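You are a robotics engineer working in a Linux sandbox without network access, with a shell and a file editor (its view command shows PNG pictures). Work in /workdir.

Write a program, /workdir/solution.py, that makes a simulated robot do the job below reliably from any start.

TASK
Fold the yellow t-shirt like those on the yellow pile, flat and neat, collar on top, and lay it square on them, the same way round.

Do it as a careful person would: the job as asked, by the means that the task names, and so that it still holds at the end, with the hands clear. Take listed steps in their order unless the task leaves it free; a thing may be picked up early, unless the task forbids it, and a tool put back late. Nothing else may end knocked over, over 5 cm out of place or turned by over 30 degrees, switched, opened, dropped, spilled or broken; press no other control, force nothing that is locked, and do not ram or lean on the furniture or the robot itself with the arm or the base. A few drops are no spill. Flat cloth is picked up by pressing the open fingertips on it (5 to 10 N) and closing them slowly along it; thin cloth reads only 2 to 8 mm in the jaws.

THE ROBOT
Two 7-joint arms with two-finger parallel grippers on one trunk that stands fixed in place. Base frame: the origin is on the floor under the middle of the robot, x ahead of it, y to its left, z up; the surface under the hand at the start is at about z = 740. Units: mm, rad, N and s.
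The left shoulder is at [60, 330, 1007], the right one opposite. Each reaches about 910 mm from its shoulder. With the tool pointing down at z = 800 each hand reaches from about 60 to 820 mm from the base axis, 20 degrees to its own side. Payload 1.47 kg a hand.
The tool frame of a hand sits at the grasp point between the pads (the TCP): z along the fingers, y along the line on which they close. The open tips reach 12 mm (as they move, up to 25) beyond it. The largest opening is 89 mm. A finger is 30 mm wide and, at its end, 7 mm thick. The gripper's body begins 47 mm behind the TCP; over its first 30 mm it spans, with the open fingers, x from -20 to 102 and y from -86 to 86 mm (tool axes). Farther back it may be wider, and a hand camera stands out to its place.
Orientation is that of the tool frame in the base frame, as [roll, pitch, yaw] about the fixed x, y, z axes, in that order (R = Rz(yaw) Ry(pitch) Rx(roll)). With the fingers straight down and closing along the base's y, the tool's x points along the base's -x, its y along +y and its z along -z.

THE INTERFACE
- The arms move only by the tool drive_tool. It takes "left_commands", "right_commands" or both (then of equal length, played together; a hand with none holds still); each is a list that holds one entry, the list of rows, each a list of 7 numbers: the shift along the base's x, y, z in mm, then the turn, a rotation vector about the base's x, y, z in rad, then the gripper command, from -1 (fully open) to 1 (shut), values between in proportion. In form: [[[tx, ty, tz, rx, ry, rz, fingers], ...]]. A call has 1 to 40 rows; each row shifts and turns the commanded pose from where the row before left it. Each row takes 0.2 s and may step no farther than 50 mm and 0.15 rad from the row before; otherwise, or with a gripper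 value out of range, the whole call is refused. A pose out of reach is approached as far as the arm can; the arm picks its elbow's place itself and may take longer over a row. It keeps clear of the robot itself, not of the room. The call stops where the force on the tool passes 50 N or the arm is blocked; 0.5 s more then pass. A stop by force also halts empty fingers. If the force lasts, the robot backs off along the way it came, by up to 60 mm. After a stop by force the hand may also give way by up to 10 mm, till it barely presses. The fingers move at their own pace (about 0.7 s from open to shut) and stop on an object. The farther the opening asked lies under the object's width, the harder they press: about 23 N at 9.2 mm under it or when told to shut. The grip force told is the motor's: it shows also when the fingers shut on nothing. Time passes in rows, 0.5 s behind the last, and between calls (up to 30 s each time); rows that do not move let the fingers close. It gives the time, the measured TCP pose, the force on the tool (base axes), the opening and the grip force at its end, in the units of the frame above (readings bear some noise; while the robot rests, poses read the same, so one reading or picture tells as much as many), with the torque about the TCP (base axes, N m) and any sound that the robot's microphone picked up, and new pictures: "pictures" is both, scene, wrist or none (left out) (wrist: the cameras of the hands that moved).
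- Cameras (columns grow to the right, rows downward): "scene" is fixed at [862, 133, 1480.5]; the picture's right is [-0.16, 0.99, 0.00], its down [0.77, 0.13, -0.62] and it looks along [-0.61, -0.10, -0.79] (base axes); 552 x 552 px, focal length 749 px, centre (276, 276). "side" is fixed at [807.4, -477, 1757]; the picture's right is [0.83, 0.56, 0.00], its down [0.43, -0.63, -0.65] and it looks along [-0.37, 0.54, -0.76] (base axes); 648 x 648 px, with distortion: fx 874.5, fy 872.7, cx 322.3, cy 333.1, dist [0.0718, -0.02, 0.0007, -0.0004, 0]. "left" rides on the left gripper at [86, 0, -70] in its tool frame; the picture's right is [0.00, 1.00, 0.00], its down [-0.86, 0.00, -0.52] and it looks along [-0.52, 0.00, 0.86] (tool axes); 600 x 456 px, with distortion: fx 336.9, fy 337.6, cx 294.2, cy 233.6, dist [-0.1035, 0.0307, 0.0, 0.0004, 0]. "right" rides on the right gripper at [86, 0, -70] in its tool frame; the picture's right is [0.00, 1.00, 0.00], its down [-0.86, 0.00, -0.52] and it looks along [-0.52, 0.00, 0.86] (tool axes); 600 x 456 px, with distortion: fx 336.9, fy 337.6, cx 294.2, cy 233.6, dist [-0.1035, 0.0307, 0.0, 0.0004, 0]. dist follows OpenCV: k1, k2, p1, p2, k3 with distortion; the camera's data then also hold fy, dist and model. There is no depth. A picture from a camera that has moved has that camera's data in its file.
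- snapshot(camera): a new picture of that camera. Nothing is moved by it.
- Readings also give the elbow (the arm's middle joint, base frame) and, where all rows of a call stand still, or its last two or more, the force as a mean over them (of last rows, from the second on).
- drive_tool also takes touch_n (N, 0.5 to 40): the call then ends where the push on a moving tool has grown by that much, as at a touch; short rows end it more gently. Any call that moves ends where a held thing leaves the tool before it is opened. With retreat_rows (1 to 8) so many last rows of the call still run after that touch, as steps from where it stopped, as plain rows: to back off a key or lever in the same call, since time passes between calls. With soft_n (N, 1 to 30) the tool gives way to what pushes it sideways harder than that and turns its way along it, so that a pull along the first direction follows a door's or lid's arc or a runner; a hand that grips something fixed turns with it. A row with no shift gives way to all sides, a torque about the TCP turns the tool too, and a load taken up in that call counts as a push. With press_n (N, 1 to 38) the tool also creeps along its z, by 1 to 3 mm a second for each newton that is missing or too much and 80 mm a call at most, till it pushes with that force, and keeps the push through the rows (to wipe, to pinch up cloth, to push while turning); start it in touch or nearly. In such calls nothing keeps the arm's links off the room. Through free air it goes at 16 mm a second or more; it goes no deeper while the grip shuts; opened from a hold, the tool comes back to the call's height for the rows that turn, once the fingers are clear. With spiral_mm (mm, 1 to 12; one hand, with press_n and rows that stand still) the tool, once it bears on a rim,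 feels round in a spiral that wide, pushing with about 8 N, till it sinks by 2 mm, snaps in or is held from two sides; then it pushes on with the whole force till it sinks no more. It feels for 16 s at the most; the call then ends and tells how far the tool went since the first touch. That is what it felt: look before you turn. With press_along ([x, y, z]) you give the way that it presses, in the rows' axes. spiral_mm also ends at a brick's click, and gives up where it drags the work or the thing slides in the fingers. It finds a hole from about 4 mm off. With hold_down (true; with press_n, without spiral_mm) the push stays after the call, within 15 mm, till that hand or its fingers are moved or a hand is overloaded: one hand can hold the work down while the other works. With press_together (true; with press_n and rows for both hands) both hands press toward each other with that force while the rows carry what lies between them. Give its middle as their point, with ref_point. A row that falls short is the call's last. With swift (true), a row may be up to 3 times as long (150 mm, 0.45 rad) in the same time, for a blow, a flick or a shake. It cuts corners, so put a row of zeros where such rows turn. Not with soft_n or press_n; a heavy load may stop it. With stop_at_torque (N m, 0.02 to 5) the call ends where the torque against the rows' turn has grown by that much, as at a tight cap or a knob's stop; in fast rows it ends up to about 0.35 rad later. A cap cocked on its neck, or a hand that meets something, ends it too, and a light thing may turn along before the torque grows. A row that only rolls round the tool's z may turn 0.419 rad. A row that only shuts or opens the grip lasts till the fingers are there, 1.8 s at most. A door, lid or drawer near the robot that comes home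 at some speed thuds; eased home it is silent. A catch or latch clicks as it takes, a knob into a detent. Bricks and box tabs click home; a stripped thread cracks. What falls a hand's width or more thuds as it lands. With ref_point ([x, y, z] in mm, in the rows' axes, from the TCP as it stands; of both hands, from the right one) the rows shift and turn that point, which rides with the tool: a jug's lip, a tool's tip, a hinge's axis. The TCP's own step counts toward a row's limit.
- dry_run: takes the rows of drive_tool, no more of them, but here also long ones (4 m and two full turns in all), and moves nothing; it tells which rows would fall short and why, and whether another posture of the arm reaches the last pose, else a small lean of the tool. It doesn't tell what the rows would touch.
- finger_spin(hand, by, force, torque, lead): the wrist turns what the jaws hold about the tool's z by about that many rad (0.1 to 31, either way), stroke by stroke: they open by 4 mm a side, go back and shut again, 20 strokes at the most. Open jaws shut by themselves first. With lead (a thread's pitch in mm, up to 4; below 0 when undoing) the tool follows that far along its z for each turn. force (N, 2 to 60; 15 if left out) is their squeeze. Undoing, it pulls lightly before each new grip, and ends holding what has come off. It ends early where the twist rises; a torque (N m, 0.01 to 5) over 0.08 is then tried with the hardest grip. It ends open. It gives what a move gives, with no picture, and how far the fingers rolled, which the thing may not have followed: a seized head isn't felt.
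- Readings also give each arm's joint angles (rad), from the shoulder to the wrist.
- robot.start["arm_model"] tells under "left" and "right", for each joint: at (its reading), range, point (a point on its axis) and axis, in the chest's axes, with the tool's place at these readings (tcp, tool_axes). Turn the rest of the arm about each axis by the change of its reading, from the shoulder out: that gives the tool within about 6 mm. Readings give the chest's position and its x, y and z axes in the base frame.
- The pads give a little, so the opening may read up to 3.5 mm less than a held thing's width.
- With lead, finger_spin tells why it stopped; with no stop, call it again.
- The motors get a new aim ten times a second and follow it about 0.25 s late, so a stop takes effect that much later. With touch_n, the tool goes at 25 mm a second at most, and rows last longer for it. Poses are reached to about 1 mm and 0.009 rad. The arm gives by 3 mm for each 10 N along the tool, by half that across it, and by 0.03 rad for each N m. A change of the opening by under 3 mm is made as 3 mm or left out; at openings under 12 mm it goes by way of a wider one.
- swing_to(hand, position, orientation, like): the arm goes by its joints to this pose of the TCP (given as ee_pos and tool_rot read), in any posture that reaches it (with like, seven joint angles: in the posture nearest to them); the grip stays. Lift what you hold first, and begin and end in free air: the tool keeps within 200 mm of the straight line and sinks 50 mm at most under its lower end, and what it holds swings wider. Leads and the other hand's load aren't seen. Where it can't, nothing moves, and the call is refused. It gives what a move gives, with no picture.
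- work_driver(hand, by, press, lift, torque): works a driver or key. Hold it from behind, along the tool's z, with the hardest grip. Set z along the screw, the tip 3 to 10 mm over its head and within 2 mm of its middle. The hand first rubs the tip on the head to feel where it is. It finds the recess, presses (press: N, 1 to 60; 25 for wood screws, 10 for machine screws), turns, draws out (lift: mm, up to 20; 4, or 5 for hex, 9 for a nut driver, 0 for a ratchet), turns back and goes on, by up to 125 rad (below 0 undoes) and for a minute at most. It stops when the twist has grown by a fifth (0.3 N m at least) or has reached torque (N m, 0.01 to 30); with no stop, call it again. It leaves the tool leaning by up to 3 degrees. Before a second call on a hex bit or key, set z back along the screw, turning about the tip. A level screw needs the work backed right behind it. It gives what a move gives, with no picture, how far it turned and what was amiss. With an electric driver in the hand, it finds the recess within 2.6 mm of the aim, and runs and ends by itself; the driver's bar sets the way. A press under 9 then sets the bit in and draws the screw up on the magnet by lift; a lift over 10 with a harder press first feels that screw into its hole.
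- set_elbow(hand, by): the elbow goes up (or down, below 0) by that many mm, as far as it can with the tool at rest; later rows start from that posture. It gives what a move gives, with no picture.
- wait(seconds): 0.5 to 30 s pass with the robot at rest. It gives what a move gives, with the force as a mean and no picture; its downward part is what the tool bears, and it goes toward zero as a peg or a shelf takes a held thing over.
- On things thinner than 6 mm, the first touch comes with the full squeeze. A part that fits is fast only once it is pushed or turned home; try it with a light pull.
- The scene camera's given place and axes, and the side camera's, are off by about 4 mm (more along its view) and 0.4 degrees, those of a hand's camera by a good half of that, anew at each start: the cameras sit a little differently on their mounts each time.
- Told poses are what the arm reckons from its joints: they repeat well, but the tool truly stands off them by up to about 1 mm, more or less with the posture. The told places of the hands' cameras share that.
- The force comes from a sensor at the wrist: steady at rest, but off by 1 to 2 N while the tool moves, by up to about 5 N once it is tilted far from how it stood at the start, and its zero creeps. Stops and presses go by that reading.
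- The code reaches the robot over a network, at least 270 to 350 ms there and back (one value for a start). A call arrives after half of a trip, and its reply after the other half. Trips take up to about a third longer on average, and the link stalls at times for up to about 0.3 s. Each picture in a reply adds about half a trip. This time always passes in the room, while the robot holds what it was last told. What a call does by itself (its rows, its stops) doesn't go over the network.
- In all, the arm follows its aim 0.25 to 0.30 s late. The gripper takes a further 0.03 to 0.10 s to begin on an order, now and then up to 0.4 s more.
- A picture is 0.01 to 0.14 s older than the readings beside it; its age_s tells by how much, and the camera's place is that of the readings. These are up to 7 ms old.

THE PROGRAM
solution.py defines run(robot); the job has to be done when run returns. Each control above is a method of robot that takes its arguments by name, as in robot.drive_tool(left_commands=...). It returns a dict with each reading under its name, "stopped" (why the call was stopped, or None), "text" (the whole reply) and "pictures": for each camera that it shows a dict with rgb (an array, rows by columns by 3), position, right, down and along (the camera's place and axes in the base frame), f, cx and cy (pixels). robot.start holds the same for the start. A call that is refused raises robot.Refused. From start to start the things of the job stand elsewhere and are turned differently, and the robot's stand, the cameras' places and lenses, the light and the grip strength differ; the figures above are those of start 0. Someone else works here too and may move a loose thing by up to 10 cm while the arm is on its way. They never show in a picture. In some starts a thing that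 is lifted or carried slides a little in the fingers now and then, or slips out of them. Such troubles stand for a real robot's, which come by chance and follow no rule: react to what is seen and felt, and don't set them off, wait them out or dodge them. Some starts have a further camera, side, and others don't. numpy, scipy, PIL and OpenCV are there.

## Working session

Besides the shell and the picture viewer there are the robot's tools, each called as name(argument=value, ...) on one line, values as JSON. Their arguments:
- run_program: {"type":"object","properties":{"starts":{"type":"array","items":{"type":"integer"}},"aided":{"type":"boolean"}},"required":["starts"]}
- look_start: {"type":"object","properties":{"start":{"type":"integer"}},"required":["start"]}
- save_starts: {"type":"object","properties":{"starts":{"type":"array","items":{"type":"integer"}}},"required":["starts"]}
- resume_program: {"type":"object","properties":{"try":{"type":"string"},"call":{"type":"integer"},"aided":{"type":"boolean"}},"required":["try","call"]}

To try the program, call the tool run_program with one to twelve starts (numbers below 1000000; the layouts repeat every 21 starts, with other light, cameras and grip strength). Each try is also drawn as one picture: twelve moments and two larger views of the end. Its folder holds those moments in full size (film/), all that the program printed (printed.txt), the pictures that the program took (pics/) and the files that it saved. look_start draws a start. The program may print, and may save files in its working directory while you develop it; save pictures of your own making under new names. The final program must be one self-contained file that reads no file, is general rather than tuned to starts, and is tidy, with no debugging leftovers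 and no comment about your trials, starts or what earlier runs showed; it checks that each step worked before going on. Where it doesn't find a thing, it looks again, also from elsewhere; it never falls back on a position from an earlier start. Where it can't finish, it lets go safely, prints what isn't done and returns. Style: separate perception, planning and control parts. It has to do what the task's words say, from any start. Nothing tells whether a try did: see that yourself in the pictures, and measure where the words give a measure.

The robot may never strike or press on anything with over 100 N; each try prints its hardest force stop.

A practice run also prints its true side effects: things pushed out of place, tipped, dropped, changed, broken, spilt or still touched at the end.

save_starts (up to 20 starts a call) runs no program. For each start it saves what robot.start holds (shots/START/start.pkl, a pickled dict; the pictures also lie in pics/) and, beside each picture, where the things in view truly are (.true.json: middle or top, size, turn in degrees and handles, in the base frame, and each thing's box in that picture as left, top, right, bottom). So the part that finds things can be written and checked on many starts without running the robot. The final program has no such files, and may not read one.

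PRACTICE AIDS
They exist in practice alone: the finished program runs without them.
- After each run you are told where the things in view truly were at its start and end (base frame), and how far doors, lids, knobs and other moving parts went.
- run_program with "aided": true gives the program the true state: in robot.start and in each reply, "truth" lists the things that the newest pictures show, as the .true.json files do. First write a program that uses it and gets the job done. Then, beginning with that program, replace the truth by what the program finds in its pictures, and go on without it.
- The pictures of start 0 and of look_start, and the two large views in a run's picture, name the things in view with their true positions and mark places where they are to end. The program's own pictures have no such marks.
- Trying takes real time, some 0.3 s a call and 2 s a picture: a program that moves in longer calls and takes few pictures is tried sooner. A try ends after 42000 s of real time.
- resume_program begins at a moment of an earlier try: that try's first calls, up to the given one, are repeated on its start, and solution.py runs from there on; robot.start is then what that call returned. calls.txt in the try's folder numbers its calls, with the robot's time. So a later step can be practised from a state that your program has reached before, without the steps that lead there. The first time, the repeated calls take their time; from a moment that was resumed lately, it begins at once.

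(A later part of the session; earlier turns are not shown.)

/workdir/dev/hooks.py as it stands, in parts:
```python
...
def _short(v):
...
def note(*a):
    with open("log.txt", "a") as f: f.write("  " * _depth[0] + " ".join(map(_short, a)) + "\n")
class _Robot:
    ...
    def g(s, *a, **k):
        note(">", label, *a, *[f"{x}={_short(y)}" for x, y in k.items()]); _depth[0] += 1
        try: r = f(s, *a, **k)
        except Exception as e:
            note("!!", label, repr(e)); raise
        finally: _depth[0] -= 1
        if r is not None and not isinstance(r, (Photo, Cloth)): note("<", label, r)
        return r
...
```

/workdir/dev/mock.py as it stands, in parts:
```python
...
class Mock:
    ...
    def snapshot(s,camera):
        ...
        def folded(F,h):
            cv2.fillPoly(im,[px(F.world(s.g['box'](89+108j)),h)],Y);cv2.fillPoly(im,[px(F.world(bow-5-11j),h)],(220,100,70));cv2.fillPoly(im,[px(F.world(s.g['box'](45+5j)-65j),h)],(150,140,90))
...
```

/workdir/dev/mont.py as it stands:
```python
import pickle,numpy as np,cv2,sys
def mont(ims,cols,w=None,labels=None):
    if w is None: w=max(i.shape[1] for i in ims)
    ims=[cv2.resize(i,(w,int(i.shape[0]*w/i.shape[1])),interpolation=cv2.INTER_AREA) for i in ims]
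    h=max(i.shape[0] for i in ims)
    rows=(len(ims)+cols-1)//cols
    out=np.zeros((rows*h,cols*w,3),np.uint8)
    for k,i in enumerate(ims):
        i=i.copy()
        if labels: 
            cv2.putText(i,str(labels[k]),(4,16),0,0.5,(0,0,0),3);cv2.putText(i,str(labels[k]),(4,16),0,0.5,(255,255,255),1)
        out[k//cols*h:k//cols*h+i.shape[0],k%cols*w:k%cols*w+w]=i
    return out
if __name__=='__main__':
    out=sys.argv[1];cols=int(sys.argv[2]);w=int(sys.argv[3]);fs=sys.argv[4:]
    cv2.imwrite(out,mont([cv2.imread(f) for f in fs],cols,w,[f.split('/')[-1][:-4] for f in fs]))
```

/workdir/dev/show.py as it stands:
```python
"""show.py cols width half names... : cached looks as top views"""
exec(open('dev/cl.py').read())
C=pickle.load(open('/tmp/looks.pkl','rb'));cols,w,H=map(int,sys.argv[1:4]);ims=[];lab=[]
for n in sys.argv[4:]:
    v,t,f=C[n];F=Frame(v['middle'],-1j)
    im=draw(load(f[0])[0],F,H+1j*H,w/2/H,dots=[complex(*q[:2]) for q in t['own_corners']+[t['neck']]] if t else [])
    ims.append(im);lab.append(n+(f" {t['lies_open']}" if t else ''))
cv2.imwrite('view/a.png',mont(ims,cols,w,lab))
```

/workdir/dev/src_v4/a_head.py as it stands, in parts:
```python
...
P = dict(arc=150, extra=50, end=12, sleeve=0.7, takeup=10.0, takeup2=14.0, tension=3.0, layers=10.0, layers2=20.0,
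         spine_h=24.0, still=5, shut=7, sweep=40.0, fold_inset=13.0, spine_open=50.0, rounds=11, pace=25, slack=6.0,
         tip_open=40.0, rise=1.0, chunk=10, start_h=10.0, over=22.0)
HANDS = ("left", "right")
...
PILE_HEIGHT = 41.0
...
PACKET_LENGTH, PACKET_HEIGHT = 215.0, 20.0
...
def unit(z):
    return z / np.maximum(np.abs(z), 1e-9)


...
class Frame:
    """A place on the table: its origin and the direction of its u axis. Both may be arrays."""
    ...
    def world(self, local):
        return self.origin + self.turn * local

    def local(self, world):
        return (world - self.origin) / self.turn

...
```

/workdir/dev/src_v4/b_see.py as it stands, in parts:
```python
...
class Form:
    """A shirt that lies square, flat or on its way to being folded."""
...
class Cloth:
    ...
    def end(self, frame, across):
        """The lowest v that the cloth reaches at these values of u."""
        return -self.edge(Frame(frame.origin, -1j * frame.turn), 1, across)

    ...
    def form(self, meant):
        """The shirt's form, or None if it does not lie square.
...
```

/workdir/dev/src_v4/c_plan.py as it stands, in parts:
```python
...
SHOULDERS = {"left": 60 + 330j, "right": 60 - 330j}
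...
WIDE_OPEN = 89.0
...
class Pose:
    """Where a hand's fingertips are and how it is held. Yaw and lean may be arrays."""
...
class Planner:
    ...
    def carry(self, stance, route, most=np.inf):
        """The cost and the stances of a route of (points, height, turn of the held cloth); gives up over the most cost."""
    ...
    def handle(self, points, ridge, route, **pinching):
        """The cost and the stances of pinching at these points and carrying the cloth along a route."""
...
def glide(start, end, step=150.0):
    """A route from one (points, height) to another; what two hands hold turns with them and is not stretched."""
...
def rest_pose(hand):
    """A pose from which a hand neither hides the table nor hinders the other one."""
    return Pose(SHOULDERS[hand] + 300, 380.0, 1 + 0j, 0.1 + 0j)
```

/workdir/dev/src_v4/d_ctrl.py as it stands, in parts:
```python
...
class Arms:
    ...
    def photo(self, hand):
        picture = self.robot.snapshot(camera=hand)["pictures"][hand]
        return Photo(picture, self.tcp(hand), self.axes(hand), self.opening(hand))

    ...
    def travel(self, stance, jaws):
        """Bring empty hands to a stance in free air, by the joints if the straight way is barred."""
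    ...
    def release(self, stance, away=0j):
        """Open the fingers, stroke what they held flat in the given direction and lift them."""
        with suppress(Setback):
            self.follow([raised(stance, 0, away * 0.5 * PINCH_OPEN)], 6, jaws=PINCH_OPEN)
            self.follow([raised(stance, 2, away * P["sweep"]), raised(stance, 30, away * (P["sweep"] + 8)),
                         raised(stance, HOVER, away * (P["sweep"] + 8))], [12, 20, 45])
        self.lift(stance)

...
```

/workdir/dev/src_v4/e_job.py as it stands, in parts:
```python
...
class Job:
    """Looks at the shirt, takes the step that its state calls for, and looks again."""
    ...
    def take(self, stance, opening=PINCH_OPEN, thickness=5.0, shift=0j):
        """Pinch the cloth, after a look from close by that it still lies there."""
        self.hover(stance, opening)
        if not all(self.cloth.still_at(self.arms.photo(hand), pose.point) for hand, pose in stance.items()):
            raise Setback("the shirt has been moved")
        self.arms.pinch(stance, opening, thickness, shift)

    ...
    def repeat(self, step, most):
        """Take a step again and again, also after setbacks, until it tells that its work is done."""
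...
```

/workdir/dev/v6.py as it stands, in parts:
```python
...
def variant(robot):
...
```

```bash
cd /workdir && cat dev/hooks.py dev/v6.py dev/build.sh dev/sum.sh; ls dev; ls; ls runs 2>/dev/null | head
```

```text
# ---------------- development tracing (not part of the final program)
import pickle, time, traceback, functools
np.set_printoptions(precision=1, suppress=True, linewidth=200)
_t0 = time.time(); _depth = [0]; _n = [0]; _calls = [0]
def _short(v):
    if isinstance(v, (complex, np.complexfloating)): return f"({v.real:.2f},{v.imag:.2f})" if abs(v) < 3 else f"({v.real:.0f},{v.imag:.0f})"
    if isinstance(v, (float, np.floating)): return f"{v:.2f}"
    if isinstance(v, Pose): return f"P[{_short(complex(v.point))} h{v.height:.0f} yaw{np.degrees(np.angle(v.yaw)):.0f} lean{abs(v.lean):.2f}@{np.degrees(np.angle(v.lean)):.0f}]"
    if isinstance(v, Frame) and np.ndim(v.origin) == 0: return f"F[{_short(complex(v.origin))} {np.degrees(np.angle(v.turn)):.0f}]"
    if isinstance(v, dict): return "{" + " ".join(f"{str(k)[:1]}:{_short(x)}" for k, x in v.items()) + "}"
    if isinstance(v, (list, tuple)): return "[" + " ".join(_short(x) for x in v[:8]) + "]"
    if isinstance(v, np.ndarray): return _short(list(v)) if v.size <= 8 and v.ndim == 1 else (_short(v.item()) if v.ndim == 0 else f"arr{v.shape}")
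    if isinstance(v, (str, int, bool, type(None), np.integer, np.bool_)): return str(v)
    return type(v).__name__
def note(*a):
    with open("log.txt", "a") as f: f.write("  " * _depth[0] + " ".join(map(_short, a)) + "\n")
class _Robot:
    def __init__(s, r): s._r = r; s.start = r.start; s.Refused = r.Refused; s.last = r.start
    def __getattr__(s, name):
        def call(**kw):
            _calls[0] += 1
            r = getattr(s._r, name)(**kw)
            if name == "snapshot":
                _n[0] += 1; cam = kw["camera"]
                pickle.dump((r["pictures"][cam], r.get("truth"), {k: v for k, v in s.last.items() if k not in ("pictures", "truth")}), open(f"p{_n[0]:02d}_{cam}.pkl", "wb"))
                t = r.get("truth") or []
                t = t["things"] if isinstance(t, dict) else t
                note(f"#{_calls[0]} snap p{_n[0]:02d}_{cam}", *[f"open={x.get('lies_open')}" for x in t if "school" in x["name"]])
            elif "t" in r:
                s.last = r
                n = max([len(v[0]) for k, v in kw.items() if k.endswith("commands")] + [0])
                odd = [l for l in r["text"].split("\n") if any(w in l for w in ("short", "sound", "heard", "reach", "clear"))]
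                note(f"#{_calls[0]} {name[:5]}{n} t={r['t']:.1f}/{time.time()-_t0:.0f}", *[f"{h[0]}:{np.array(r[h+'_ee_pos'])}F{np.array(r[h+'_force'])}w{r[h+'_gripper_width']} J{np.array(r[h+'_joint angles'])[[2,4,5,6]]} ey{r[h+'_elbow'][1]:.0f}" for h in HANDS if h + "_commands" in kw or kw.get("hand") == h], "STOP " + str(r["stopped"]) if r["stopped"] else "", " ".join(odd)[:300])
            return r
        return call
def _traced(f, label):
    @functools.wraps(f)
    def g(s, *a, **k):
        note(">", label, *a, *[f"{x}={_short(y)}" for x, y in k.items()]); _depth[0] += 1
        try: r = f(s, *a, **k)
        except Exception as e:
            note("!!", label, repr(e)); raise
        finally: _depth[0] -= 1
        if r is not None and not isinstance(r, (Photo, Cloth)): note("<", label, r)
        return r
    return g
for _k, _f in list(vars(Job).items()):
    if callable(_f) and not _k.startswith("_") and not isinstance(_f, staticmethod) and _k not in ("photo_of", "holds", "inset", "pile_in", "hover", "far_tips", "next_folds", "advance", "lay", "repeat", "slide_pile"): setattr(Job, _k, _traced(_f, _k))
_run = run
def run(robot):
    key = int(abs(robot.start["left_ee_pos"][0] * 10 + robot.start["right_ee_pos"][1] * 10))
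    if "variant" in globals(): variant(robot)
    try: _run(_Robot(robot))
    except Exception: note(traceback.format_exc()); print("EXC", traceback.format_exc()[-160:])
_STARTS = np.array([[401, 231, 1080, 443, -136, 998], [379, 101, 1090, 358, -160, 1088], [547, 342, 1029, 442, -138, 1001], [420, 193, 1037, 426, -180, 1047], [408, 494, 1028, 462, 25, 1088], [420, 194, 1034, 438, -148, 1031], [346, 407, 1105, 459, 59, 1032], [355, 164, 1091, 451, -101, 1050], [478, 430, 1000, 382, -82, 1059], [424, 510, 1106, 462, 22, 1012], [348, 483, 1100, 463, 21, 1087], [416, 487, 1094, 462, -22, 1059], [404, 449, 1105, 388, 46, 1093], [420, 193, 1062, 432, -165, 1028], [432, 482, 1048, 389, 43, 1049], [384, 516, 1074, 461, 41, 1013], [390, 250, 1105, 378, -100, 1092], [528, 10, 1041, 449, -452, 1001], [459, 59, 1007, 476, -460, 1065], [396, 473, 1088, 463, 10, 1065]])
def layout(robot):
    return int(np.argmin(np.abs(_STARTS - (list(robot.start["left_ee_pos"]) + list(robot.start["right_ee_pos"]))).sum(1)))
def _hang(job):
    r=job.arms.robot.snapshot(camera="scene") if False else None
def variant(robot):
    k=layout(robot)
    P.update(rounds=12, halt=True, hang=lambda j:0)
    P["spine_h"]={1:18.0,10:18.0,17:18.0,5:30.0,6:30.0,14:30.0}.get(k,24.0)
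    note("variant",P["spine_h"])
    if k in (7,):
        adv=Job.advance
        def first(s):
            if s.plan is None:
                s.survey(); s.find_pile(); s.look(); s.fetch(s.cloth.inner_points()); return False
            return adv(s)
        Job.advance=first
#!/bin/bash
cd /workdir
if [ "$1" = final ]; then cat src/[a-e]_*.py > solution.py; else cat src/[a-e]_*.py dev/hooks.py $1 > solution.py; fi
python -m py_compile solution.py && wc -l solution.py
for d in $(ls -d runs/$1_start* | sort -V); do echo -n "${d##*start}: "; grep -E "variant|^ *way |^ *tips |^form|^ *folds|^ *delivery|!! (take|spread|fold|deliver|let_go|look|fetch|find_pile|push)|> fetch|^ *push |^ *home |^ *top |Error" $d/log.txt | grep -v "snap" | sed -E 's/^ +//; s/way //; s/shoulders/sh/; s/delivery /d/; s/folds /f/; s/left/L/; s/right/R/; s/Setback//; s/([0-9]\.[0-9])[0-9]+/\1/g; s/the shirt has been //; s/^form$/|/; s/^form/|/; s/; the commanded.*//; s/a move was stopped: stopped in//; s/F\[\(([-0-9]+),([-0-9]+)\) ([-0-9]+)\]/@\3/g; s/ None//' | tr '\n' ';' | cut -c1-${2:-520}; echo " $(grep -oE 't=[0-9.]+/[0-9]+' $d/log.txt | tail -1)"; done
ba.py
build.sh
cache.py
cl.py
e1.py
e2.py
e3.py
e4.py
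e5.py
e6.py
feas.py
fin.py
hooks.py
lay.py
lib.py
mock.py
mock_script.py
mont.py
msum.sh
ov.py
pl.py
sheet.py
show.py
src_v1
src_v2
src_v3
src_v4
sum.sh
t10.py
t11.py
t16.py
t2.py
t3.py
t4.py
t5.py
t6.py
t7.py
t8.py
t9.py
t_pile.py
t_see.py
t_tip.py
v0.py
v1.py
v2.py
v3.py
v4.py
v5.py
v6.py
__pycache__
dev
pics
runs
shots
solution.py
src
start0
view
002_start1
003_start0
004_start0
004_start11
004_start8
004_start9
005_start0
005_start1
005_start13
005_start16
```

```bash
cd /workdir && cat dev/fin.py dev/lib.py dev/show.py | head -120; ls runs/016_start1 | head -80; sed -n 1,400p runs/016_start1/log.txt | grep -vE "^ *#" | tail -60 | cut -c1-220
```

```text
"""fin.py dirs... : every look of the packet and the inspection, close up"""
exec(open('dev/cl.py').read())
ims=[];lab=[]
for d in sys.argv[2:]:
    d='runs/'+d;W=world(d);L=looks(d)
    for k in map(int,sys.argv[1].split(',')):
        if not -len(L)<=k<len(L) or not L[k]: continue
        ph,t=load(L[k][0]);s=[x for x in things(t or []) if 'school' in x['name']]
        c,_=cloth(d,k,W);rim=np.append(box(PILE_HALF),PILE_HALF)
        if ph.eye[2]<1230: ims.append(draw(ph,W[1],170+170j,1.4,[(W[1].world(rim),(255,255,255))],h=58,dots=[complex(*q[:2]) for q in s[0]['own_corners']+[s[0]['neck']]] if s else []))
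        else: ims.append(draw(ph,Frame(c.middle,-1j),238+238j,1.,h=10))
        lab.append(d[5:]+f' {k}')
cv2.imwrite('view/a.png',mont(ims,4,476,lab))
import time, pickle
import numpy as np, cv2
from scipy.spatial.transform import Rotation as Rot
np.set_printoptions(precision=2, suppress=True, linewidth=200)
TZ=740.
def print(*a,**k):
    with open('log.txt','a') as f: f.write(' '.join(map(str,a))+'\n')
def tool(az, tilt=0., roll=0.):
    """fingers lean by tilt toward azimuth az; camera on the upper (outer) side; roll about tool z"""
    R0=np.array([[1,0,0],[0,-1,0],[0,0,-1.]])
    return (Rot.from_euler('z',az)*Rot.from_euler('y',-tilt)).as_matrix()@R0@Rot.from_euler('z',roll).as_matrix()
def project(pic,P):
    d=np.asarray(P,float)-pic['position']
    z=d@pic['along'];x=d@pic['right']/z;y=d@pic['down']/z
    if 'dist' in pic:
        k1,k2,p1,p2,k3=pic['dist'];r2=x*x+y*y;g=1+k1*r2+k2*r2*r2+k3*r2**3
        x,y=x*g+2*p1*x*y+p2*(r2+2*x*x),y*g+p1*(r2+2*y*y)+2*p2*x*y
    u=pic['f']*x+pic['cx'];v=pic.get('fy',pic['f'])*y+pic['cy']
    return np.stack([np.where(z>1,u,-1e4),np.where(z>1,v,-1e4)],-1)
def rays(pic,uv):
    K=np.array([[pic['f'],0,pic['cx']],[0,pic.get('fy',pic['f']),pic['cy']],[0,0,1]])
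    n=cv2.undistortPoints(np.asarray(uv,float).reshape(-1,1,2),K,np.asarray(pic.get('dist',np.zeros(5)),float))[:,0]
    return n[:,:1]*pic['right']+n[:,1:]*pic['down']+pic['along']
def onplane(pic,uv,z=TZ):
    r=rays(pic,uv);return pic['position']+r*((z-pic['position'][2])/r[:,2:])
def ortho(pic,z=TZ,x0=150,x1=1100,y0=-750,y1=800,s=1.5):
    X,Y=np.meshgrid(np.arange(x1,x0,-s),np.arange(y1,y0,-s),indexing='ij')
    uv=project(pic,np.stack([X,Y,np.full_like(X,z)],-1)).astype(np.float32)
    return cv2.remap(pic['rgb'],uv[...,0],uv[...,1],cv2.INTER_LINEAR)
def gcmd(w): return float(np.clip(1-2*w/89.,-1,1))
class Rig:
    def __init__(s,robot):
        s.r=robot;s.last=robot.start;s.t0=time.time();s.n=0
        s.g={h:(1. if s.last[h+'_finger_force']>5 else gcmd(s.last[h+'_gripper_width'])) for h in('left','right')}
    def pos(s,h): return np.array(s.last[h+'_ee_pos'],float)
    def rot(s,h): return Rot.from_euler('xyz',s.last[h+'_tool_rot']).as_matrix()
    def log(s,tag):
        l=s.last
        print(f"[{tag}] t={l['t']:.1f} real={time.time()-s.t0:.0f} stop={l['stopped']}",*[f"{h[0]}:{s.pos(h)} F{l[h+'_force']} w{l[h+'_gripper_width']}" for h in('left','right')],flush=True)
    def rows(s,h,way,n):
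        p,R=s.pos(h),s.rot(h);out=[]
        for (q,Q,g),k in zip(way,n):
            q=p if q is None else np.array(q,float);Q=R if Q is None else Q
            g0=s.g[h];g=g0 if g is None else g
            rv=Rot.from_matrix(Q@R.T).as_rotvec()
            out+=[[*((q-p)/k),*(rv/k),g0+(g-g0)*(i+1)/k] for i in range(k)]
            p,R=q,Q;s.g[h]=g
        return [[float(v) for v in r] for r in out]
    def move(s,step=45.,turn=.14,minrows=1,tag='move',**kw):
        ways={h:kw.pop(h) for h in('left','right') if h in kw}
        ways={h:([w] if isinstance(w,tuple) else w) for h,w in ways.items()}
        ways={h:[tuple(x)+(None,)*(3-len(x)) for x in w] for h,w in ways.items()}
        m=len(next(iter(ways.values())));n=list(np.broadcast_to(minrows,m))
        for h,w in ways.items():
            p,R=s.pos(h),s.rot(h)
            for i,(q,Q,g) in enumerate(w):
                q=p if q is None else np.array(q,float);Q=R if Q is None else Q
                n[i]=int(max(n[i],np.ceil(np.linalg.norm(q-p)/step),np.ceil(Rot.from_matrix(Q@R.T).magnitude()/turn)));p,R=q,Q
        rows={h:s.rows(h,w,n) for h,w in ways.items()}
        for i in range(0,sum(n),40):
            s.last=s.r.drive_tool(**{h+'_commands':[r[i:i+40]] for h,r in rows.items()},**kw)
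            if s.last['stopped']: break
        s.log(tag);return s.last
    def swing(s,h,p,R,like=None):
        kw={} if like is None else {'like':list(map(float,like))}
        s.last=s.r.swing_to(hand=h,position=[float(v) for v in p],orientation=Rot.from_matrix(R).as_euler('xyz').tolist(),**kw);s.log('swing');print('  q',s.last[h+'_joint angles'])
    def snap(s,cam,name=None):
        r=s.r.snapshot(camera=cam);p=r['pictures'][cam]
        s.n+=1
        pickle.dump((p,r.get('truth'),{k:v for k,v in s.last.items() if k not in('pictures','truth')}),open(f'p{s.n:02d}_{name or cam}.pkl','wb'))
        t=r.get('truth')
        if t:
            t=t['things'] if isinstance(t,dict) else t
            for x in t:
                if 'school' in x['name']: print('  truth',{k:v for k,v in x.items() if k in('own_corners','neck','lies_open','top_z')})
        return p
    def wait(s,t): s.last=s.r.wait(seconds=t);s.log('wait')
def ext(w): return 12+np.sqrt(55**2-(w/2-9)**2)-42
def tipdrop(R,w): return -R[2,2]*ext(w)+abs(R[2,0])*13+abs(R[2,1])*(w/2+7)
def shirt(truth):
    t=truth['things'] if isinstance(truth,dict) else truth
    return [x for x in t if 'school' in x['name']][0]
def attip(p,R,w,z):
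    """TCP place so that the lowest part of the fingertips is at xy p, height z"""
    off=R[:,2]*ext(w)-np.sign(R[2,0])*R[:,0]*min(13,60*abs(R[2,0]))
    return np.array([p[0]-off[0],p[1]-off[1],z+tipdrop(R,w)])
def pinch(g,w=45,z=TZ+1,above=50,**hands):
    g.move(**{h:[(attip(p,R,w,z+above),R,gcmd(w)),(attip(p,R,w,z+8),),(attip(p,R,w,z),)] for h,(p,R) in hands.items()},minrows=[1,1,2],tag='down')
    ws=[w*.75,w*.5,w*.28,0]
    g.move(**{h:[(attip(p,R,max(v,6),z),R,gcmd(v)) for v in ws] for h,(p,R) in hands.items()},tag='close')
SH={'left':np.array([60,330.]),'right':np.array([60,-330.])}
def lookpose(h,c,H=560,az=None):
    d=np.array(c[:2])-SH[h];r=np.linalg.norm(d);a=np.arctan2(d[1],d[0]);rc=np.clip(r,430,640)
    cam=np.array([*(SH[h]+d/r*rc),TZ+H]);R=tool(a,.38+np.arctan2(r-rc,H))
    return cam-R@[86,0,-70],R
def look(g,h,c,name=None,H=520):
    p,R=lookpose(h,c,H);g.move(**{h:(p,R,-1.)},tag='look');return g.snap(h,name)
def arc(p,q,hgt,z1,n):
    t=np.linspace(0,1,n+1)[1:];s=(1-np.cos(np.pi*t))/2*.6+t*.4
    return [(p+(q-p)*a,TZ+hgt*np.sin(np.pi*b)**.8+z1*b) for a,b in zip(s,np.minimum(t,.9999))]
def fold(g,h,p,q,R,R2=None,w=34,hgt=None,z1=12,z=TZ,wo=30):
    p=np.array(p,float);q=np.array(q,float);d=np.linalg.norm(q-p);R2=R if R2 is None else R2
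    g.move(**{h:[(attip(p,R,w,z+60),R,gcmd(w)),(attip(p,R,w,z+8),),(attip(p,R,w,z),)]},minrows=[1,1,2],tag='down')
    g.move(**{h:[(attip(p,R,20,z),R,1.)]},tag='close')
    n=max(5,int(d/20));A=arc(p,q,hgt or d*.36,z1,n);rv=Rot.from_matrix(R2@R.T).as_rotvec()
    Rs=[Rot.from_rotvec(rv*(i+1)/n).as_matrix()@R for i in range(n)]
    g.move(**{h:[(attip(a,Q,4,b),Q) for (a,b),Q in zip(A,Rs)]},tag='arc')
calls.txt
film
film.png
log.txt
p01_left.pkl
p02_right.pkl
p03_right.pkl
p04_left.pkl
p05_left.pkl
p06_right.pkl
p07_right.pkl
p08_left.pkl
p09_left.pkl
p10_right.pkl
p11_right.pkl
p12_left.pkl
p13_left.pkl
p14_right.pkl
p15_right.pkl
p16_left.pkl
p17_left.pkl
p18_right.pkl
p19_right.pkl
p20_left.pkl
p21_left.pkl
p22_right.pkl
p23_right.pkl
p24_left.pkl
p25_left.pkl
p26_right.pkl
p27_right.pkl
p28_left.pkl
p29_left.pkl
p30_right.pkl
p31_left.pkl
p32_right.pkl
p33_right.pkl
pics
printed.txt
solution.py
> find_pile
< find_pile True
> look
form
wish 522 1.38 1.38
> spread False
  way hem 1.50 F[(546,-60) -173]
  chosen hem
  > take {l:P[(692,88) h0 yaw69 lean0.20@69] r:P[(596,-164) h0 yaw69 lean0.20@69]}
> find_pile
< find_pile True
> look
form
wish 681 1.38 1.38
> spread False
  way shoulders 3.10 F[(321,75) 82]
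  chosen shoulders
  > take {l:P[(417,-8) h0 yaw4 lean0.35@4] r:P[(651,9) h0 yaw4 lean0.20@4]}
> find_pile
< find_pile True
> look
flat 0.05 427.98 316.70 6.49 1256.00
form F[(318,75) 83] 427.98 {}
> fold Form
  folds [0.33 0.06]
  > take {l:P[(744,171) h0 yaw-7 lean0.35@-7] r:P[(406,238) h0 yaw-7 lean0.50@-7]} thickness=5.00 shift=(-2,-17)
< fold True
> find_pile
< find_pile True
> look
form F[(314,73) 82] 431.53 {1: 98}
> fold Form
  folds [0.06]
  > take {l:P[(387,-122) h0 yaw-8 lean0.35@-8] r:P[(706,-116) h0 yaw-8 lean0.35@-8]} thickness=5.00 shift=(2,17)
< fold True
> find_pile
< find_pile True
> look
form F[(315,73) 81] 433.61 {1: 102, -1: 82}
> fold Form
  folds [1.08]
  > take {l:P[(745,87) h0 yaw-84 lean0.65@-84] r:P[(728,-40) h0 yaw81 lean0.65@81]} thickness=10.00 shift=(-17,3)
< fold True
> find_pile
< find_pile True
> look
form F[(299,69) 89] 215.81 {1: 111, -1: 83}
wish 719 0.24 0.24
> deliver Form
  delivery 0.97
  > take {l:P[(497,153) h0 yaw-91 lean0.35@-91] r:P[(495,5) h0 yaw-91 lean0.20@89]} 50.00 20.00
  > pile_moved
    piles [(5,4)]
  < pile_moved False
< deliver True
> lies_on_pile
  top (3,-3) 0.86 [3876.00 1896.00 488.00 28.00]
< lies_on_pile True
> return_pile
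< return_pile True
```

```bash
cd /workdir && python dev/fin.py -4,-3,-2,-1 016_start1 016_start7 016_start17 && cat dev/cl.py && sed -n 60,135p runs/016_start1/calls.txt | cut -c1-120 | head -20
```

```text
"""shared loader for offline work on a run's looks"""
import sys,pickle,glob,time,re
sys.path.insert(0,'dev')
exec(''.join(open(f).read() for f in sorted(glob.glob('src/[a-c]_*.py'))))
from mont import mont
def note(*a): pass
def load(f):
    p,t,l=pickle.load(open(f,'rb'))
    h=min(HANDS,key=lambda h:np.linalg.norm(np.array(l[h+'_ee_pos'])-p['position']))
    return Photo(p,np.array(l[h+'_ee_pos']),Rotation.from_euler('xyz',l[h+'_tool_rot']).as_matrix(),l[h+'_gripper_width']),t
def things(t): return t['things'] if isinstance(t,dict) else t
def looks(d):
    groups=[];ind=None
    for l in open(d+'/log.txt'):
        i=len(l)-len(l.lstrip())
        if ind is not None and i<=ind: ind=None
        if re.match(r'\s*> (look|inspect|lies_on_pile)\b',l) and ind is None: groups.append([]);ind=i
        elif ind is not None and 'snap' in l: groups[-1].append(d+'/'+l.split()[2]+'.pkl')
    return groups
def world(d):
    T=Table();pile=None
    for f in sorted(glob.glob(d+'/p0[1-5]*.pkl')):
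        p=load(f)[0];T.add(p.top_view(0))
        if p.eye[2]<1230 and pile is None: pile=(find_piles(p,T)+[None])[0]
    return T,pile
def cloth(d,k,W=None):
    T,pile=W or world(d);ph=[load(f)[0] for f in looks(d)[k]]
    for p in ph: T.add(p.top_view(0))
    return Cloth(ph,T,pile),ph
def draw(ph,F,half,s,lines=(),dots=(),c0=0,h=4):
    L=c0+np.arange(-half.real,half.real,1/s)[None,:]+1j*np.arange(half.imag,-half.imag,-1/s)[:,None]
    im=cv2.remap(ph.rgb,ph.pixels(in_space(F.world(L),h)),None,cv2.INTER_CUBIC).clip(0,255).astype(np.uint8)[...,::-1].copy()
    px=lambda z:np.stack([(F.local(z)-c0+half).real*s,(-(F.local(z)-c0)+half*1).imag*s],-1).round().astype(np.int32)
    for l,col in lines: cv2.polylines(im,[px(l)],False,col,1)
    for z in dots: cv2.circle(im,tuple(map(int,px(z))),3,(0,0,255),-1)
    return im
def cached():
    out={}
    for n,(v,t,f) in pickle.load(open('/tmp/looks.pkl','rb')).items():
        c=Cloth.__new__(Cloth);c.__dict__.update(v);c.mask=np.unpackbits(v['mask'])[:MAP.size].reshape(MAP_SHAPE)>0;c.depths=depth_in(c.mask);c.tree=cKDTree(pairs(c.outline));out[n]=(c,t,f)
    return out
60 157.2 s snapshot
61 159.8 s drive_tool
62 160.9 s drive_tool
63 161.2 s snapshot
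64 166.2 s drive_tool
65 168.3 s drive_tool
66 168.7 s snapshot
67 169.3 s snapshot
68 171.0 s drive_tool
69 173.7 s drive_tool
70 176.9 s drive_tool
71 180.9 s drive_tool
72 182.4 s drive_tool
73 185.3 s drive_tool
74 189.0 s drive_tool
75 190.1 s drive_tool
76 190.4 s snapshot
77 193.8 s drive_tool
78 195.6 s drive_tool
79 196.0 s snapshot
```

View /workdir/view/a.png

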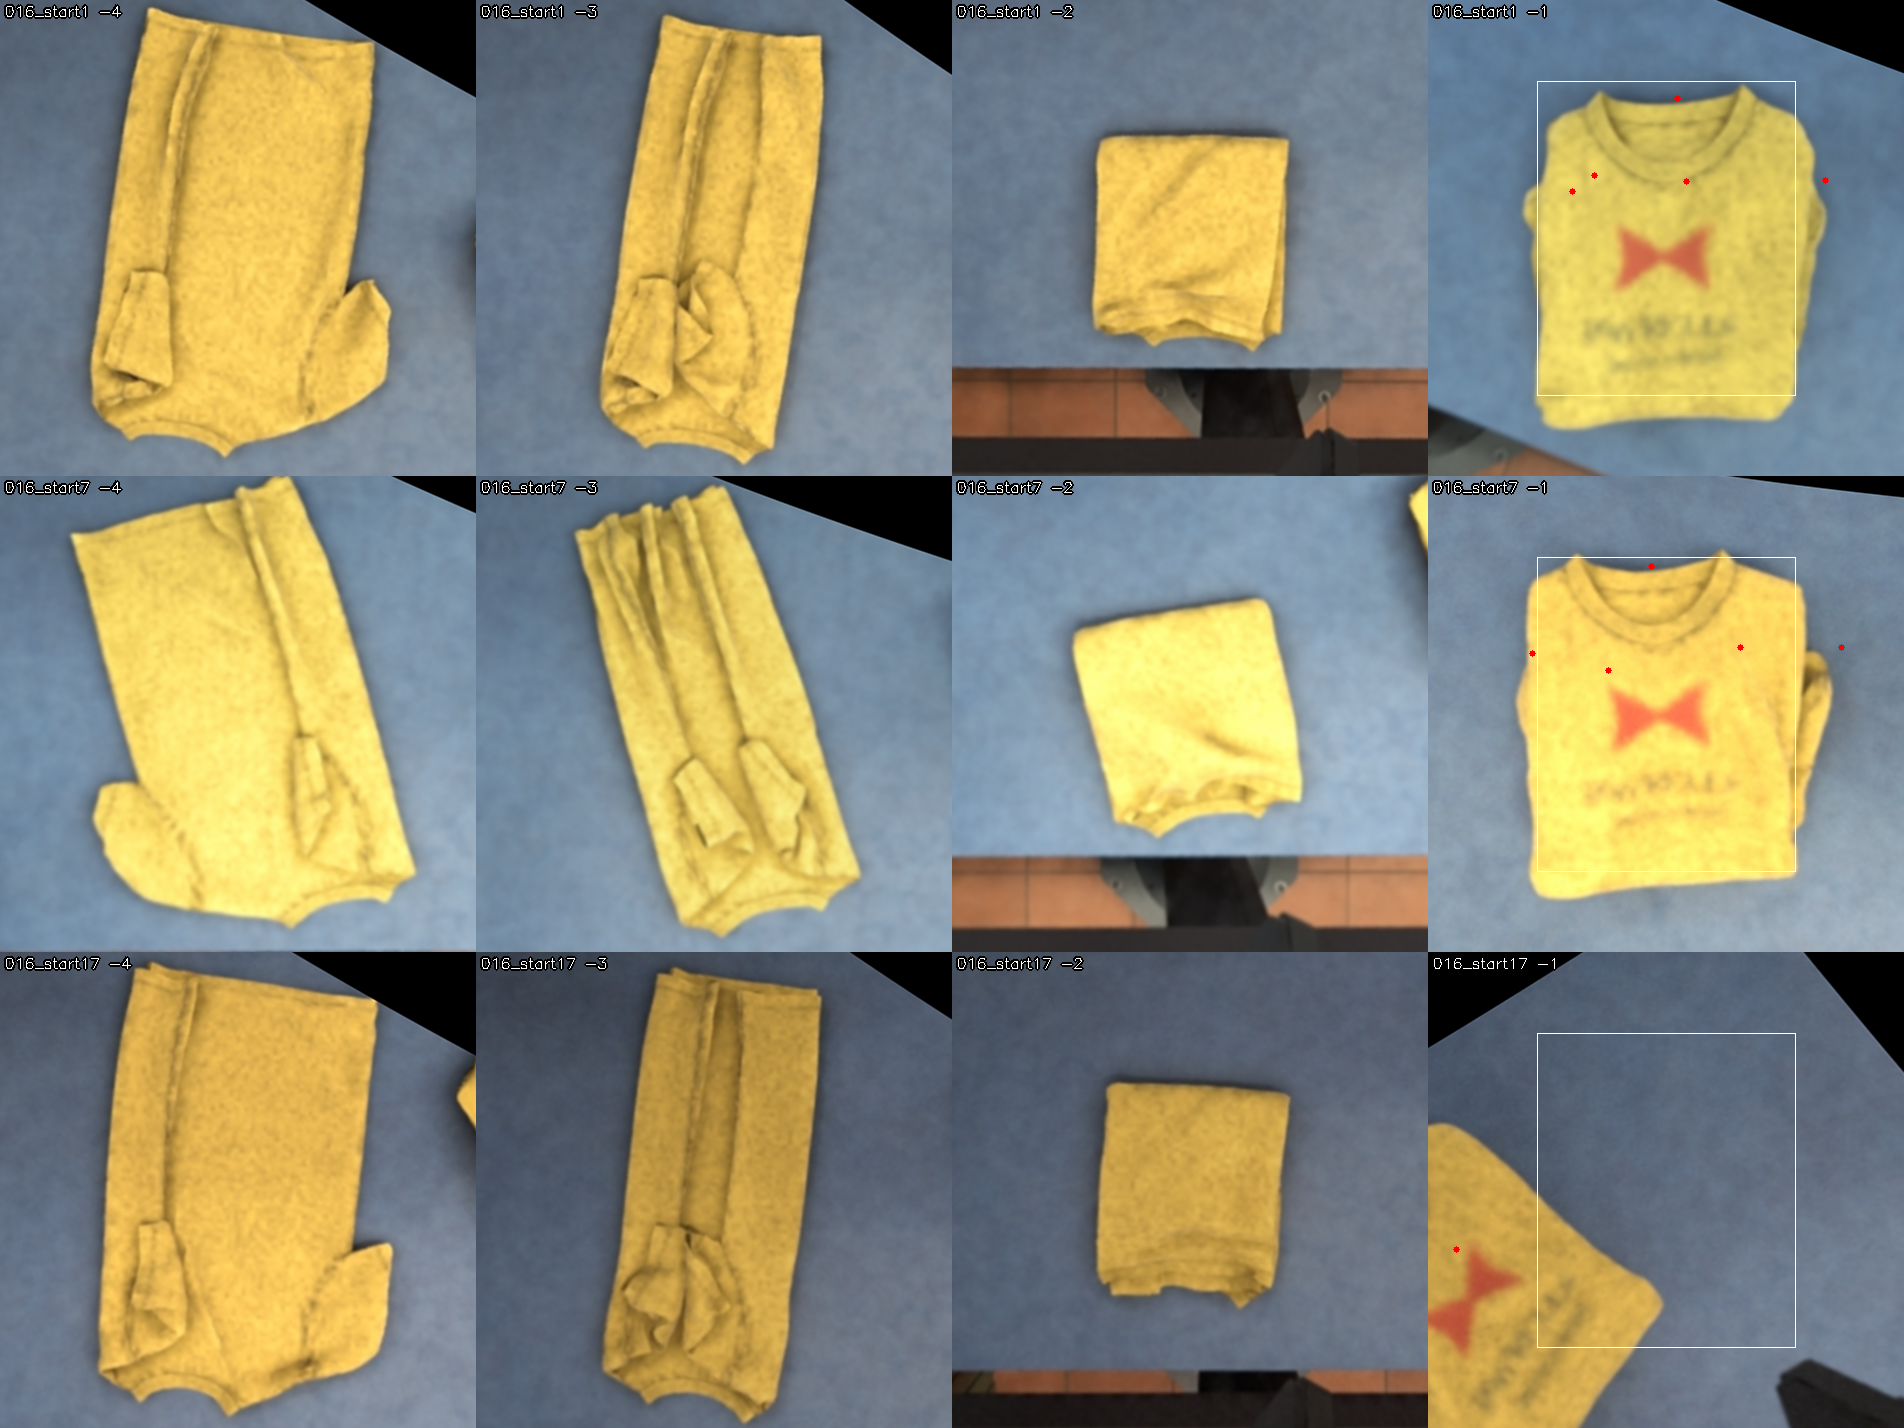

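```bash
cd /workdir && cat > dev/x_common.py <<'E'
def truth_line(job):
    t=job.arms.robot.snapshot(camera="scene").get("truth") or []
    t=t["things"] if isinstance(t,dict) else t
    for x in t:
        if "school" in x["name"]:
            loc=lambda q:_short(complex(job.plan.pile.local(complex(*q[:2]))))
            note("TRUTH corners",*[loc(q) for q in x["corners"]],"own",*[loc(q) for q in x["own_corners"]],"neck",loc(x["neck"]),"top",float(x["top_z"]))
def side_views(job):
    pile=job.plan.pile
    for hand in HANDS:
        other=[h for h in HANDS if h!=hand][0]
        with suppress(Setback):
            d=unit(pile.origin-SHOULDERS[hand])
            job.arms.travel({other:rest_pose(other),hand:Pose(pile.origin-d*130,130.,d,d*1.0)},WIDE_OPEN)
            job.arms.photo(hand)
def resumed(robot,meant,rounds):
    job=Job(robot); job.meant=meant; job.passes=["shoulders"]
    job.near=meant.frame.world(-150j) if meant else job.near
    job.repeat(job.advance,rounds)
    truth_line(job)
    return job
E
cat > dev/x1.py <<'E'
def deliver_open(self, form):
    cloth, plan = self.cloth, self.plan
    frame = Frame(form.frame.world((form.folded[1]-form.folded[-1])/2), form.frame.turn)
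    us = np.array([X["u"], -X["u"]])
    top = -cloth.end(Frame(frame.world(-100j), -frame.turn), -us) - 100
    grips = us + 1j*(top - X["inset"])
    L = form.length + grips.imag.mean()
    points = dict(zip(HANDS, frame.world(grips)))
    goals = {h: plan.pile.world(-g.real + 1j*(form.length/2 + g.imag + X["past"])) for h, g in zip(HANDS, grips)}
    over = {h: p - 1j*plan.pile.turn*(L+X["over"]) for h, p in goals.items()}, PILE_HEIGHT + L + 25
    descent = glide((over[0], over[1]-25), (goals, PILE_HEIGHT + X["h"]), 80.0)
    lifted = {h: p - 0.6j*frame.turn*L for h, p in points.items()}, over[1]
    lift = [(points, 40.0, 1)] + glide((points, 40.0), lifted, 250.0)
    cost, stances = plan.handle(points, frame.turn, lift + glide(lifted, over) + descent, askew=0.55)
    note("delivery", cost, grips)
    self.take(stances[0], X["open"], PACKET_HEIGHT)
    self.arms.carry(stances[1:-len(descent)], 30)
    self.arms.robot.snapshot(camera="scene")
    self.arms.carry(stances[-len(descent):], 15)
    self.arms.release(stances[-1], 1j*plan.pile.turn)
    return True
Job.deliver=deliver_open
X=dict(u=68.,inset=18.,open=50.,past=0.,over=0.,h=22.)
def _run(robot):
    P.update(halt=True,hang=lambda j:0)
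    resumed(robot,Form(Frame(315+73j,np.exp(1j*np.radians(81))),433.,{1:102,-1:82}),1)
E
cat > dev/xb.sh <<'E'
cd /workdir; cat dev/x_common.py $1 > /tmp/variant.py; bash dev/build.sh /tmp/variant.py
E
bash dev/xb.sh dev/x1.py; sed -n 108,116p runs/016_start1/calls.txt; grep -nE "^ *#(10[5-9]|11[0-5]) " runs/016_start1/log.txt | cut -c1-200
```

```text
1747 solution.py
108 263.0 s drive_tool
109 263.4 s snapshot
110 266.7 s drive_tool
111 268.6 s drive_tool
112 268.9 s snapshot
113 273.6 s drive_tool
114 275.1 s drive_tool
115 275.4 s snapshot
116 276.0 s snapshot
160:  #105 drive3 t=256.5/2013 l:[360.5 160.5 787.3]F[ 0.2 -0.5  0.7]w33.5 J[ 0.   0.6  1.1 -1.5] ey309 r:[327.5   8.6 787.3]F[-0.4  1.  -0.2]w33.5 J[ 0.2  0.6  0.3 -1.1] ey-261  
161:  #106 drive6 t=258.7/2039 l:[329.3 165.  897.9]F[-0.1 -0.7 -0.1]w33.5 J[ 0.   0.6  1.3 -1.3] ey326 r:[296.3  14.1 897.4]F[-0.7  0.8 -0.1]w33.5 J[ 0.1  0.4  0.6 -0.8] ey-335  
164:  #107 drive11 t=261.9/2042 l:[ 358.1  329.6 1145.5]F[-0.6 -0.1 -0.3]w88.9 J[ 0.1  0.1  1.6 -0.1] ey296 r:[ 428.4 -329.6 1087.4]F[-0.6  0.4 -0.4]w88.9 J[-0.  -0.   1.1  0. ] ey-336  
165:  #108 drive1 t=263.0/2042 r:[ 428.4 -329.4 1087.4]F[-0.5  0.3 -0.1]w88.9 J[-0.  -0.   1.1  0. ] ey-336  
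166:  #109 snap p27_right open=0.27
169:  #110 drive7 t=266.7/2046 l:[ 485.5   80.8 1215.3]F[-0.4 -0.1 -0.2]w88.9 J[ 0.5  0.1  1.4 -0.1] ey307 r:[ 357.9 -329.8 1146.1]F[-0.5  0.  -0.1]w88.9 J[-0.  -0.   1.6  0. ] ey-336  
170:  #111 drive1 t=268.6/2047 l:[ 485.2   79.5 1215.2]F[-0.4 -0.2 -0.4]w88.9 J[ 0.5  0.1  1.4 -0.1] ey307  
171:  #112 snap p28_left open=0.27
177:    #113 drive12 t=273.6/2052 l:[468.8 172.2 937.1]F[-0.7 -0.2  0.1]w50.0 J[ 0.1  0.5  0.9 -1.6] ey322 r:[471.1 -19.  936.4]F[-0.4  0.3 -0.3]w50.0 J[0.6 0.1 0.9 2.1] ey-300  
178:    #114 drive2 t=275.1/2053 l:[497.8 161.1 877.3]F[-0.3 -0.4 -0.4]w50.0 J[ 0.1  0.5  0.8 -1.7] ey314 r:[494.7  -0.5 875.9]F[-0.6  0.3 -0.4]w50.0 J[ 0.6 -0.   0.7  2.2] ey-293  
179:    #115 snap p29_left open=0.27
```

resume_program(try="016_start1", call=112, aided=true)

```text
start 1: the program ran to its end; ended at 364 s after 38 calls; force stops 0; side effects: none; picture: runs/017_start1/film.png
truly, at the start (base frame, mm): yellow school t-shirt middle [412.0, -12.0, 766.0], its own corners (two of the hem, then the upper outer ends) [[429.0, -20.0, 741.0], [400.0, 40.0, 741.0], [382.0, 78.0, 745.0], [471.0, -91.0, 741.0]], the middle of its top edge [422.0, 103.0, 741.0], 24% lying open; folded yellow t-shirt middle [474.0, -332.0, 771.0], turned -69.0 degrees; folded yellow t-shirt middle [476.0, -339.0, 750.0], turned -71.0 degrees
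truly, at the end (base frame, mm): yellow school t-shirt middle [528.0, 107.0, 766.0], its own corners (two of the hem, then the upper outer ends) [[595.0, 135.0, 741.0], [621.0, 90.0, 750.0], [446.0, 28.0, 744.0], [441.0, 111.0, 741.0]], the middle of its top edge [504.0, 34.0, 742.0], 24% lying open; folded yellow t-shirt middle [474.0, -332.0, 771.0], turned -69.0 degrees; folded yellow t-shirt middle [476.0, -339.0, 750.0], turned -71.0 degrees
```

```bash
cd /workdir && tail -42 runs/017_start1/log.txt | cut -c1-200
```

```text
  #9 drive1 t=283.3/1202 r:[ 374.    35.7 1215.6]F[-0.2  0.8  0. ]w88.9 J[ 0.4  0.1  1.4 -0.1] ey-316  
  #10 snap p04_right open=0.27
form F[(292,72) 89] 218.70 {1: 111, -1: 82}
wish 724 0.26 0.26
delivery 1.75 [(68,-31) (-68,-19)]
> take {l:P[(325,154) h0 yaw74 lean0.00@0] r:P[(309,18) h0 yaw-76 lean0.20@104]} 50.00 20.00
  #11 drive16 t=288.4/1206 l:[300.  170.5 934.8]F[-0.4 -0.1 -0.3]w50.0 J[0.6 0.5 1.2 1.4] ey277 r:[293.8 -10.7 936.7]F[-0.4  0.5  0.2]w50.0 J[0.6 0.5 0.9 1.9] ey-311  
  swivel -135.84
  #12 set_e0 t=290.0/1207 l:[300.1 170.5 934.8]F[-0.8  0.2 -0.3]w50.0 J[0.3 0.2 1.1 1.7] ey354  left hand out of reach, approached as far as the arm can: row 1
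  swivel -52.15
  #13 drive2 t=291.4/1208 l:[325.1 153.7 874.8]F[-0.9  0.2 -0.2]w50.0 J[0.3 0.2 0.8 1.7] ey330 r:[309.5  13.9 876.7]F[-0.1  0.5 -0.1]w50.0 J[0.7 0.4 0.7 1.9] ey-294  
  #14 snap p05_left open=0.27
  #15 snap p06_right open=0.27
  #16 drive2 t=293.8/1210 l:[325.  154.2 828.9]F[-0.5 -0.4 -0.4]w50.0 J[0.4 0.2 0.7 1.7] ey319 r:[309.9  14.4 831.2]F[-0.5  0.6 -0.1]w50.0 J[0.8 0.3 0.5 2. ] ey-288  
  #17 drive5 t=296.5/1216 l:[325.3 154.3 784.9]F[-0.6  0.2 -0.4]w50.0 J[0.4 0.1 0.5 1.8] ey307 r:[310.2  13.  786.4]F[-0.8  0.4 -0.2]w50.0 J[0.7 0.1 0.4 2.1] ey-280  
  #18 drive12 t=306.2/1333 l:[326.2 153.2 773.5]F[-0.2 -0.3  6. ]w6.5 J[0.4 0.1 0.4 1.8] ey304 r:[312.3  14.6 772.4]F[0.2 0.5 5.3]w2.9 J[0.7 0.1 0.3 2.1] ey-275  
#19 drive27 t=312.7/1395 l:[ 338.  -301.8 1024.6]F[ 0.2 -0.8 -0.4]w5.8 J[ 0.5 -0.2  1.1  2.5] ey166 r:[ 394.6 -438.3 1023.7]F[-1.2  1.9  0.3]w2.9 J[-0.3  0.1  1.2  0.3] ey-335  
#20 snap p07_scene open=0.25
#21 drive21 t=319.1/1465 l:[ 519.  -230.5  832.1]F[-0.1 -0.8 -0.2]w5.8 J[ 0.4 -0.2  0.8  2.2] ey169 r:[ 576.9 -366.6  829.5]F[-1.2  1.6  0.3]w2.9 J[-0.2  0.6  0.6  0.2] ey-333  
#22 drive3 t=320.6/1477 l:[ 534.7 -224.9  831. ]F[-0.5  0.1 -0.2]w33.5 J[ 0.4 -0.2  0.8  2.2] ey170 r:[ 593.4 -359.7  830.1]F[-0.4  0.6  0. ]w33.8 J[-0.2  0.6  0.6  0.2] ey-330  
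#23 drive6 t=322.7/1492 l:[ 563.6 -213.2  940.5]F[-0.6  0.4 -0.6]w33.5 J[ 0.4 -0.2  1.1  2.1] ey173 r:[ 621.9 -348.4  939.4]F[-0.5  0.8 -0.3]w33.8 J[-0.2  0.4  0.9  0.4] ey-330  
> lies_on_pile
  #24 drive14 t=326.4/1494 l:[ 357.6  330.8 1145.8]F[-0.7  0.2 -0.6]w88.9 J[ 0.   0.   1.6 -0. ] ey326 r:[ 428.9 -329.4 1087. ]F[-0.3  0.7  0. ]w88.9 J[-0.1 -0.1  1.1  0.1] ey-359  
  #25 drive1 t=327.4/1495 r:[ 429.  -330.6 1087.6]F[-0.5  0.3  0.3]w88.9 J[-0.1 -0.1  1.1  0.1] ey-359  
  #26 snap p08_right open=0.4
  #27 drive3 t=329.5/1498 l:[ 357.9  330.4 1145.5]F[-0.5  0.3 -0.4]w88.9 J[ 0.   0.   1.6 -0. ] ey326 r:[ 429.1 -329.3 1217.6]F[-0.4  0.2 -0.1]w88.9 J[-0.1 -0.1  1.5  0.1] ey-353  
  #28 drive1 t=330.6/1498 r:[ 429.1 -329.3 1217.7]F[-0.4  0.2  0.2]w88.9 J[-0.1 -0.1  1.5  0.1] ey-353  
  #29 snap p09_right open=0.4
< lies_on_pile False
> take_off_pile
  > fetch [(472,-330) (519,-312) (426,-348)] 41.00
    #30 drive15 t=335.9/1502 l:[ 451.5 -293.3  979.5]F[-0.4 -0.1 -0.4]w39.6 J[ 0.6 -0.5  0.7  0.3] ey185 r:[ 357.  -329.2 1145.7]F[-0.5  0.   0.1]w40.0 J[-0.1 -0.1  1.6  0.1] ey-358  
    #31 drive2 t=338.0/1504 l:[ 465.  -320.9  918.3]F[ 0.   0.2 -0.2]w39.6 J[ 0.5 -0.6  0.7  0.3] ey155  
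    #32 drive1 t=339.2/1504 l:[ 465.6 -320.7  878.3]F[-0.8  0.2 -0.9]w39.6 J[ 0.5 -0.6  0.6  0.3] ey149  
    #33 drive5 t=341.9/1514 l:[ 465.9 -320.9  833.9]F[-0.9 -0.5  0.5]w39.6 J[ 0.4 -0.6  0.5  0.3] ey141  
    #34 drive12 t=351.8/1615 l:[ 465.4 -322.8  813.5]F[-2.4  0.   6.5]w6.8 J[ 0.4 -0.6  0.5  0.4] ey137  
    > put_down left
      #35 drive32 t=359.2/1669 l:[567.  154.8 811.6]F[-0.6  0.2 -0.1]w6.1 J[ 0.4  0.2  0.4 -0.9] ey320  
      #36 drive1 t=361.3/1685 l:[567.1 154.6 810.8]F[-0.5  0.3 -0.3]w33.8 J[ 0.3  0.2  0.4 -0.9] ey320  
      #37 drive6 t=363.4/1697 l:[542.4 163.8 897. ]F[-0.4  0.3 -0.4]w33.8 J[ 0.4  0.3  0.6 -1. ] ey318  
#38 snap p10_scene open=0.24
TRUTH corners (-323,296) (-484,254) (-422,104) (-264,154) own (-388,284) (-337,292) (-343,106) (-422,132) neck (-327,163) top 826.00
```

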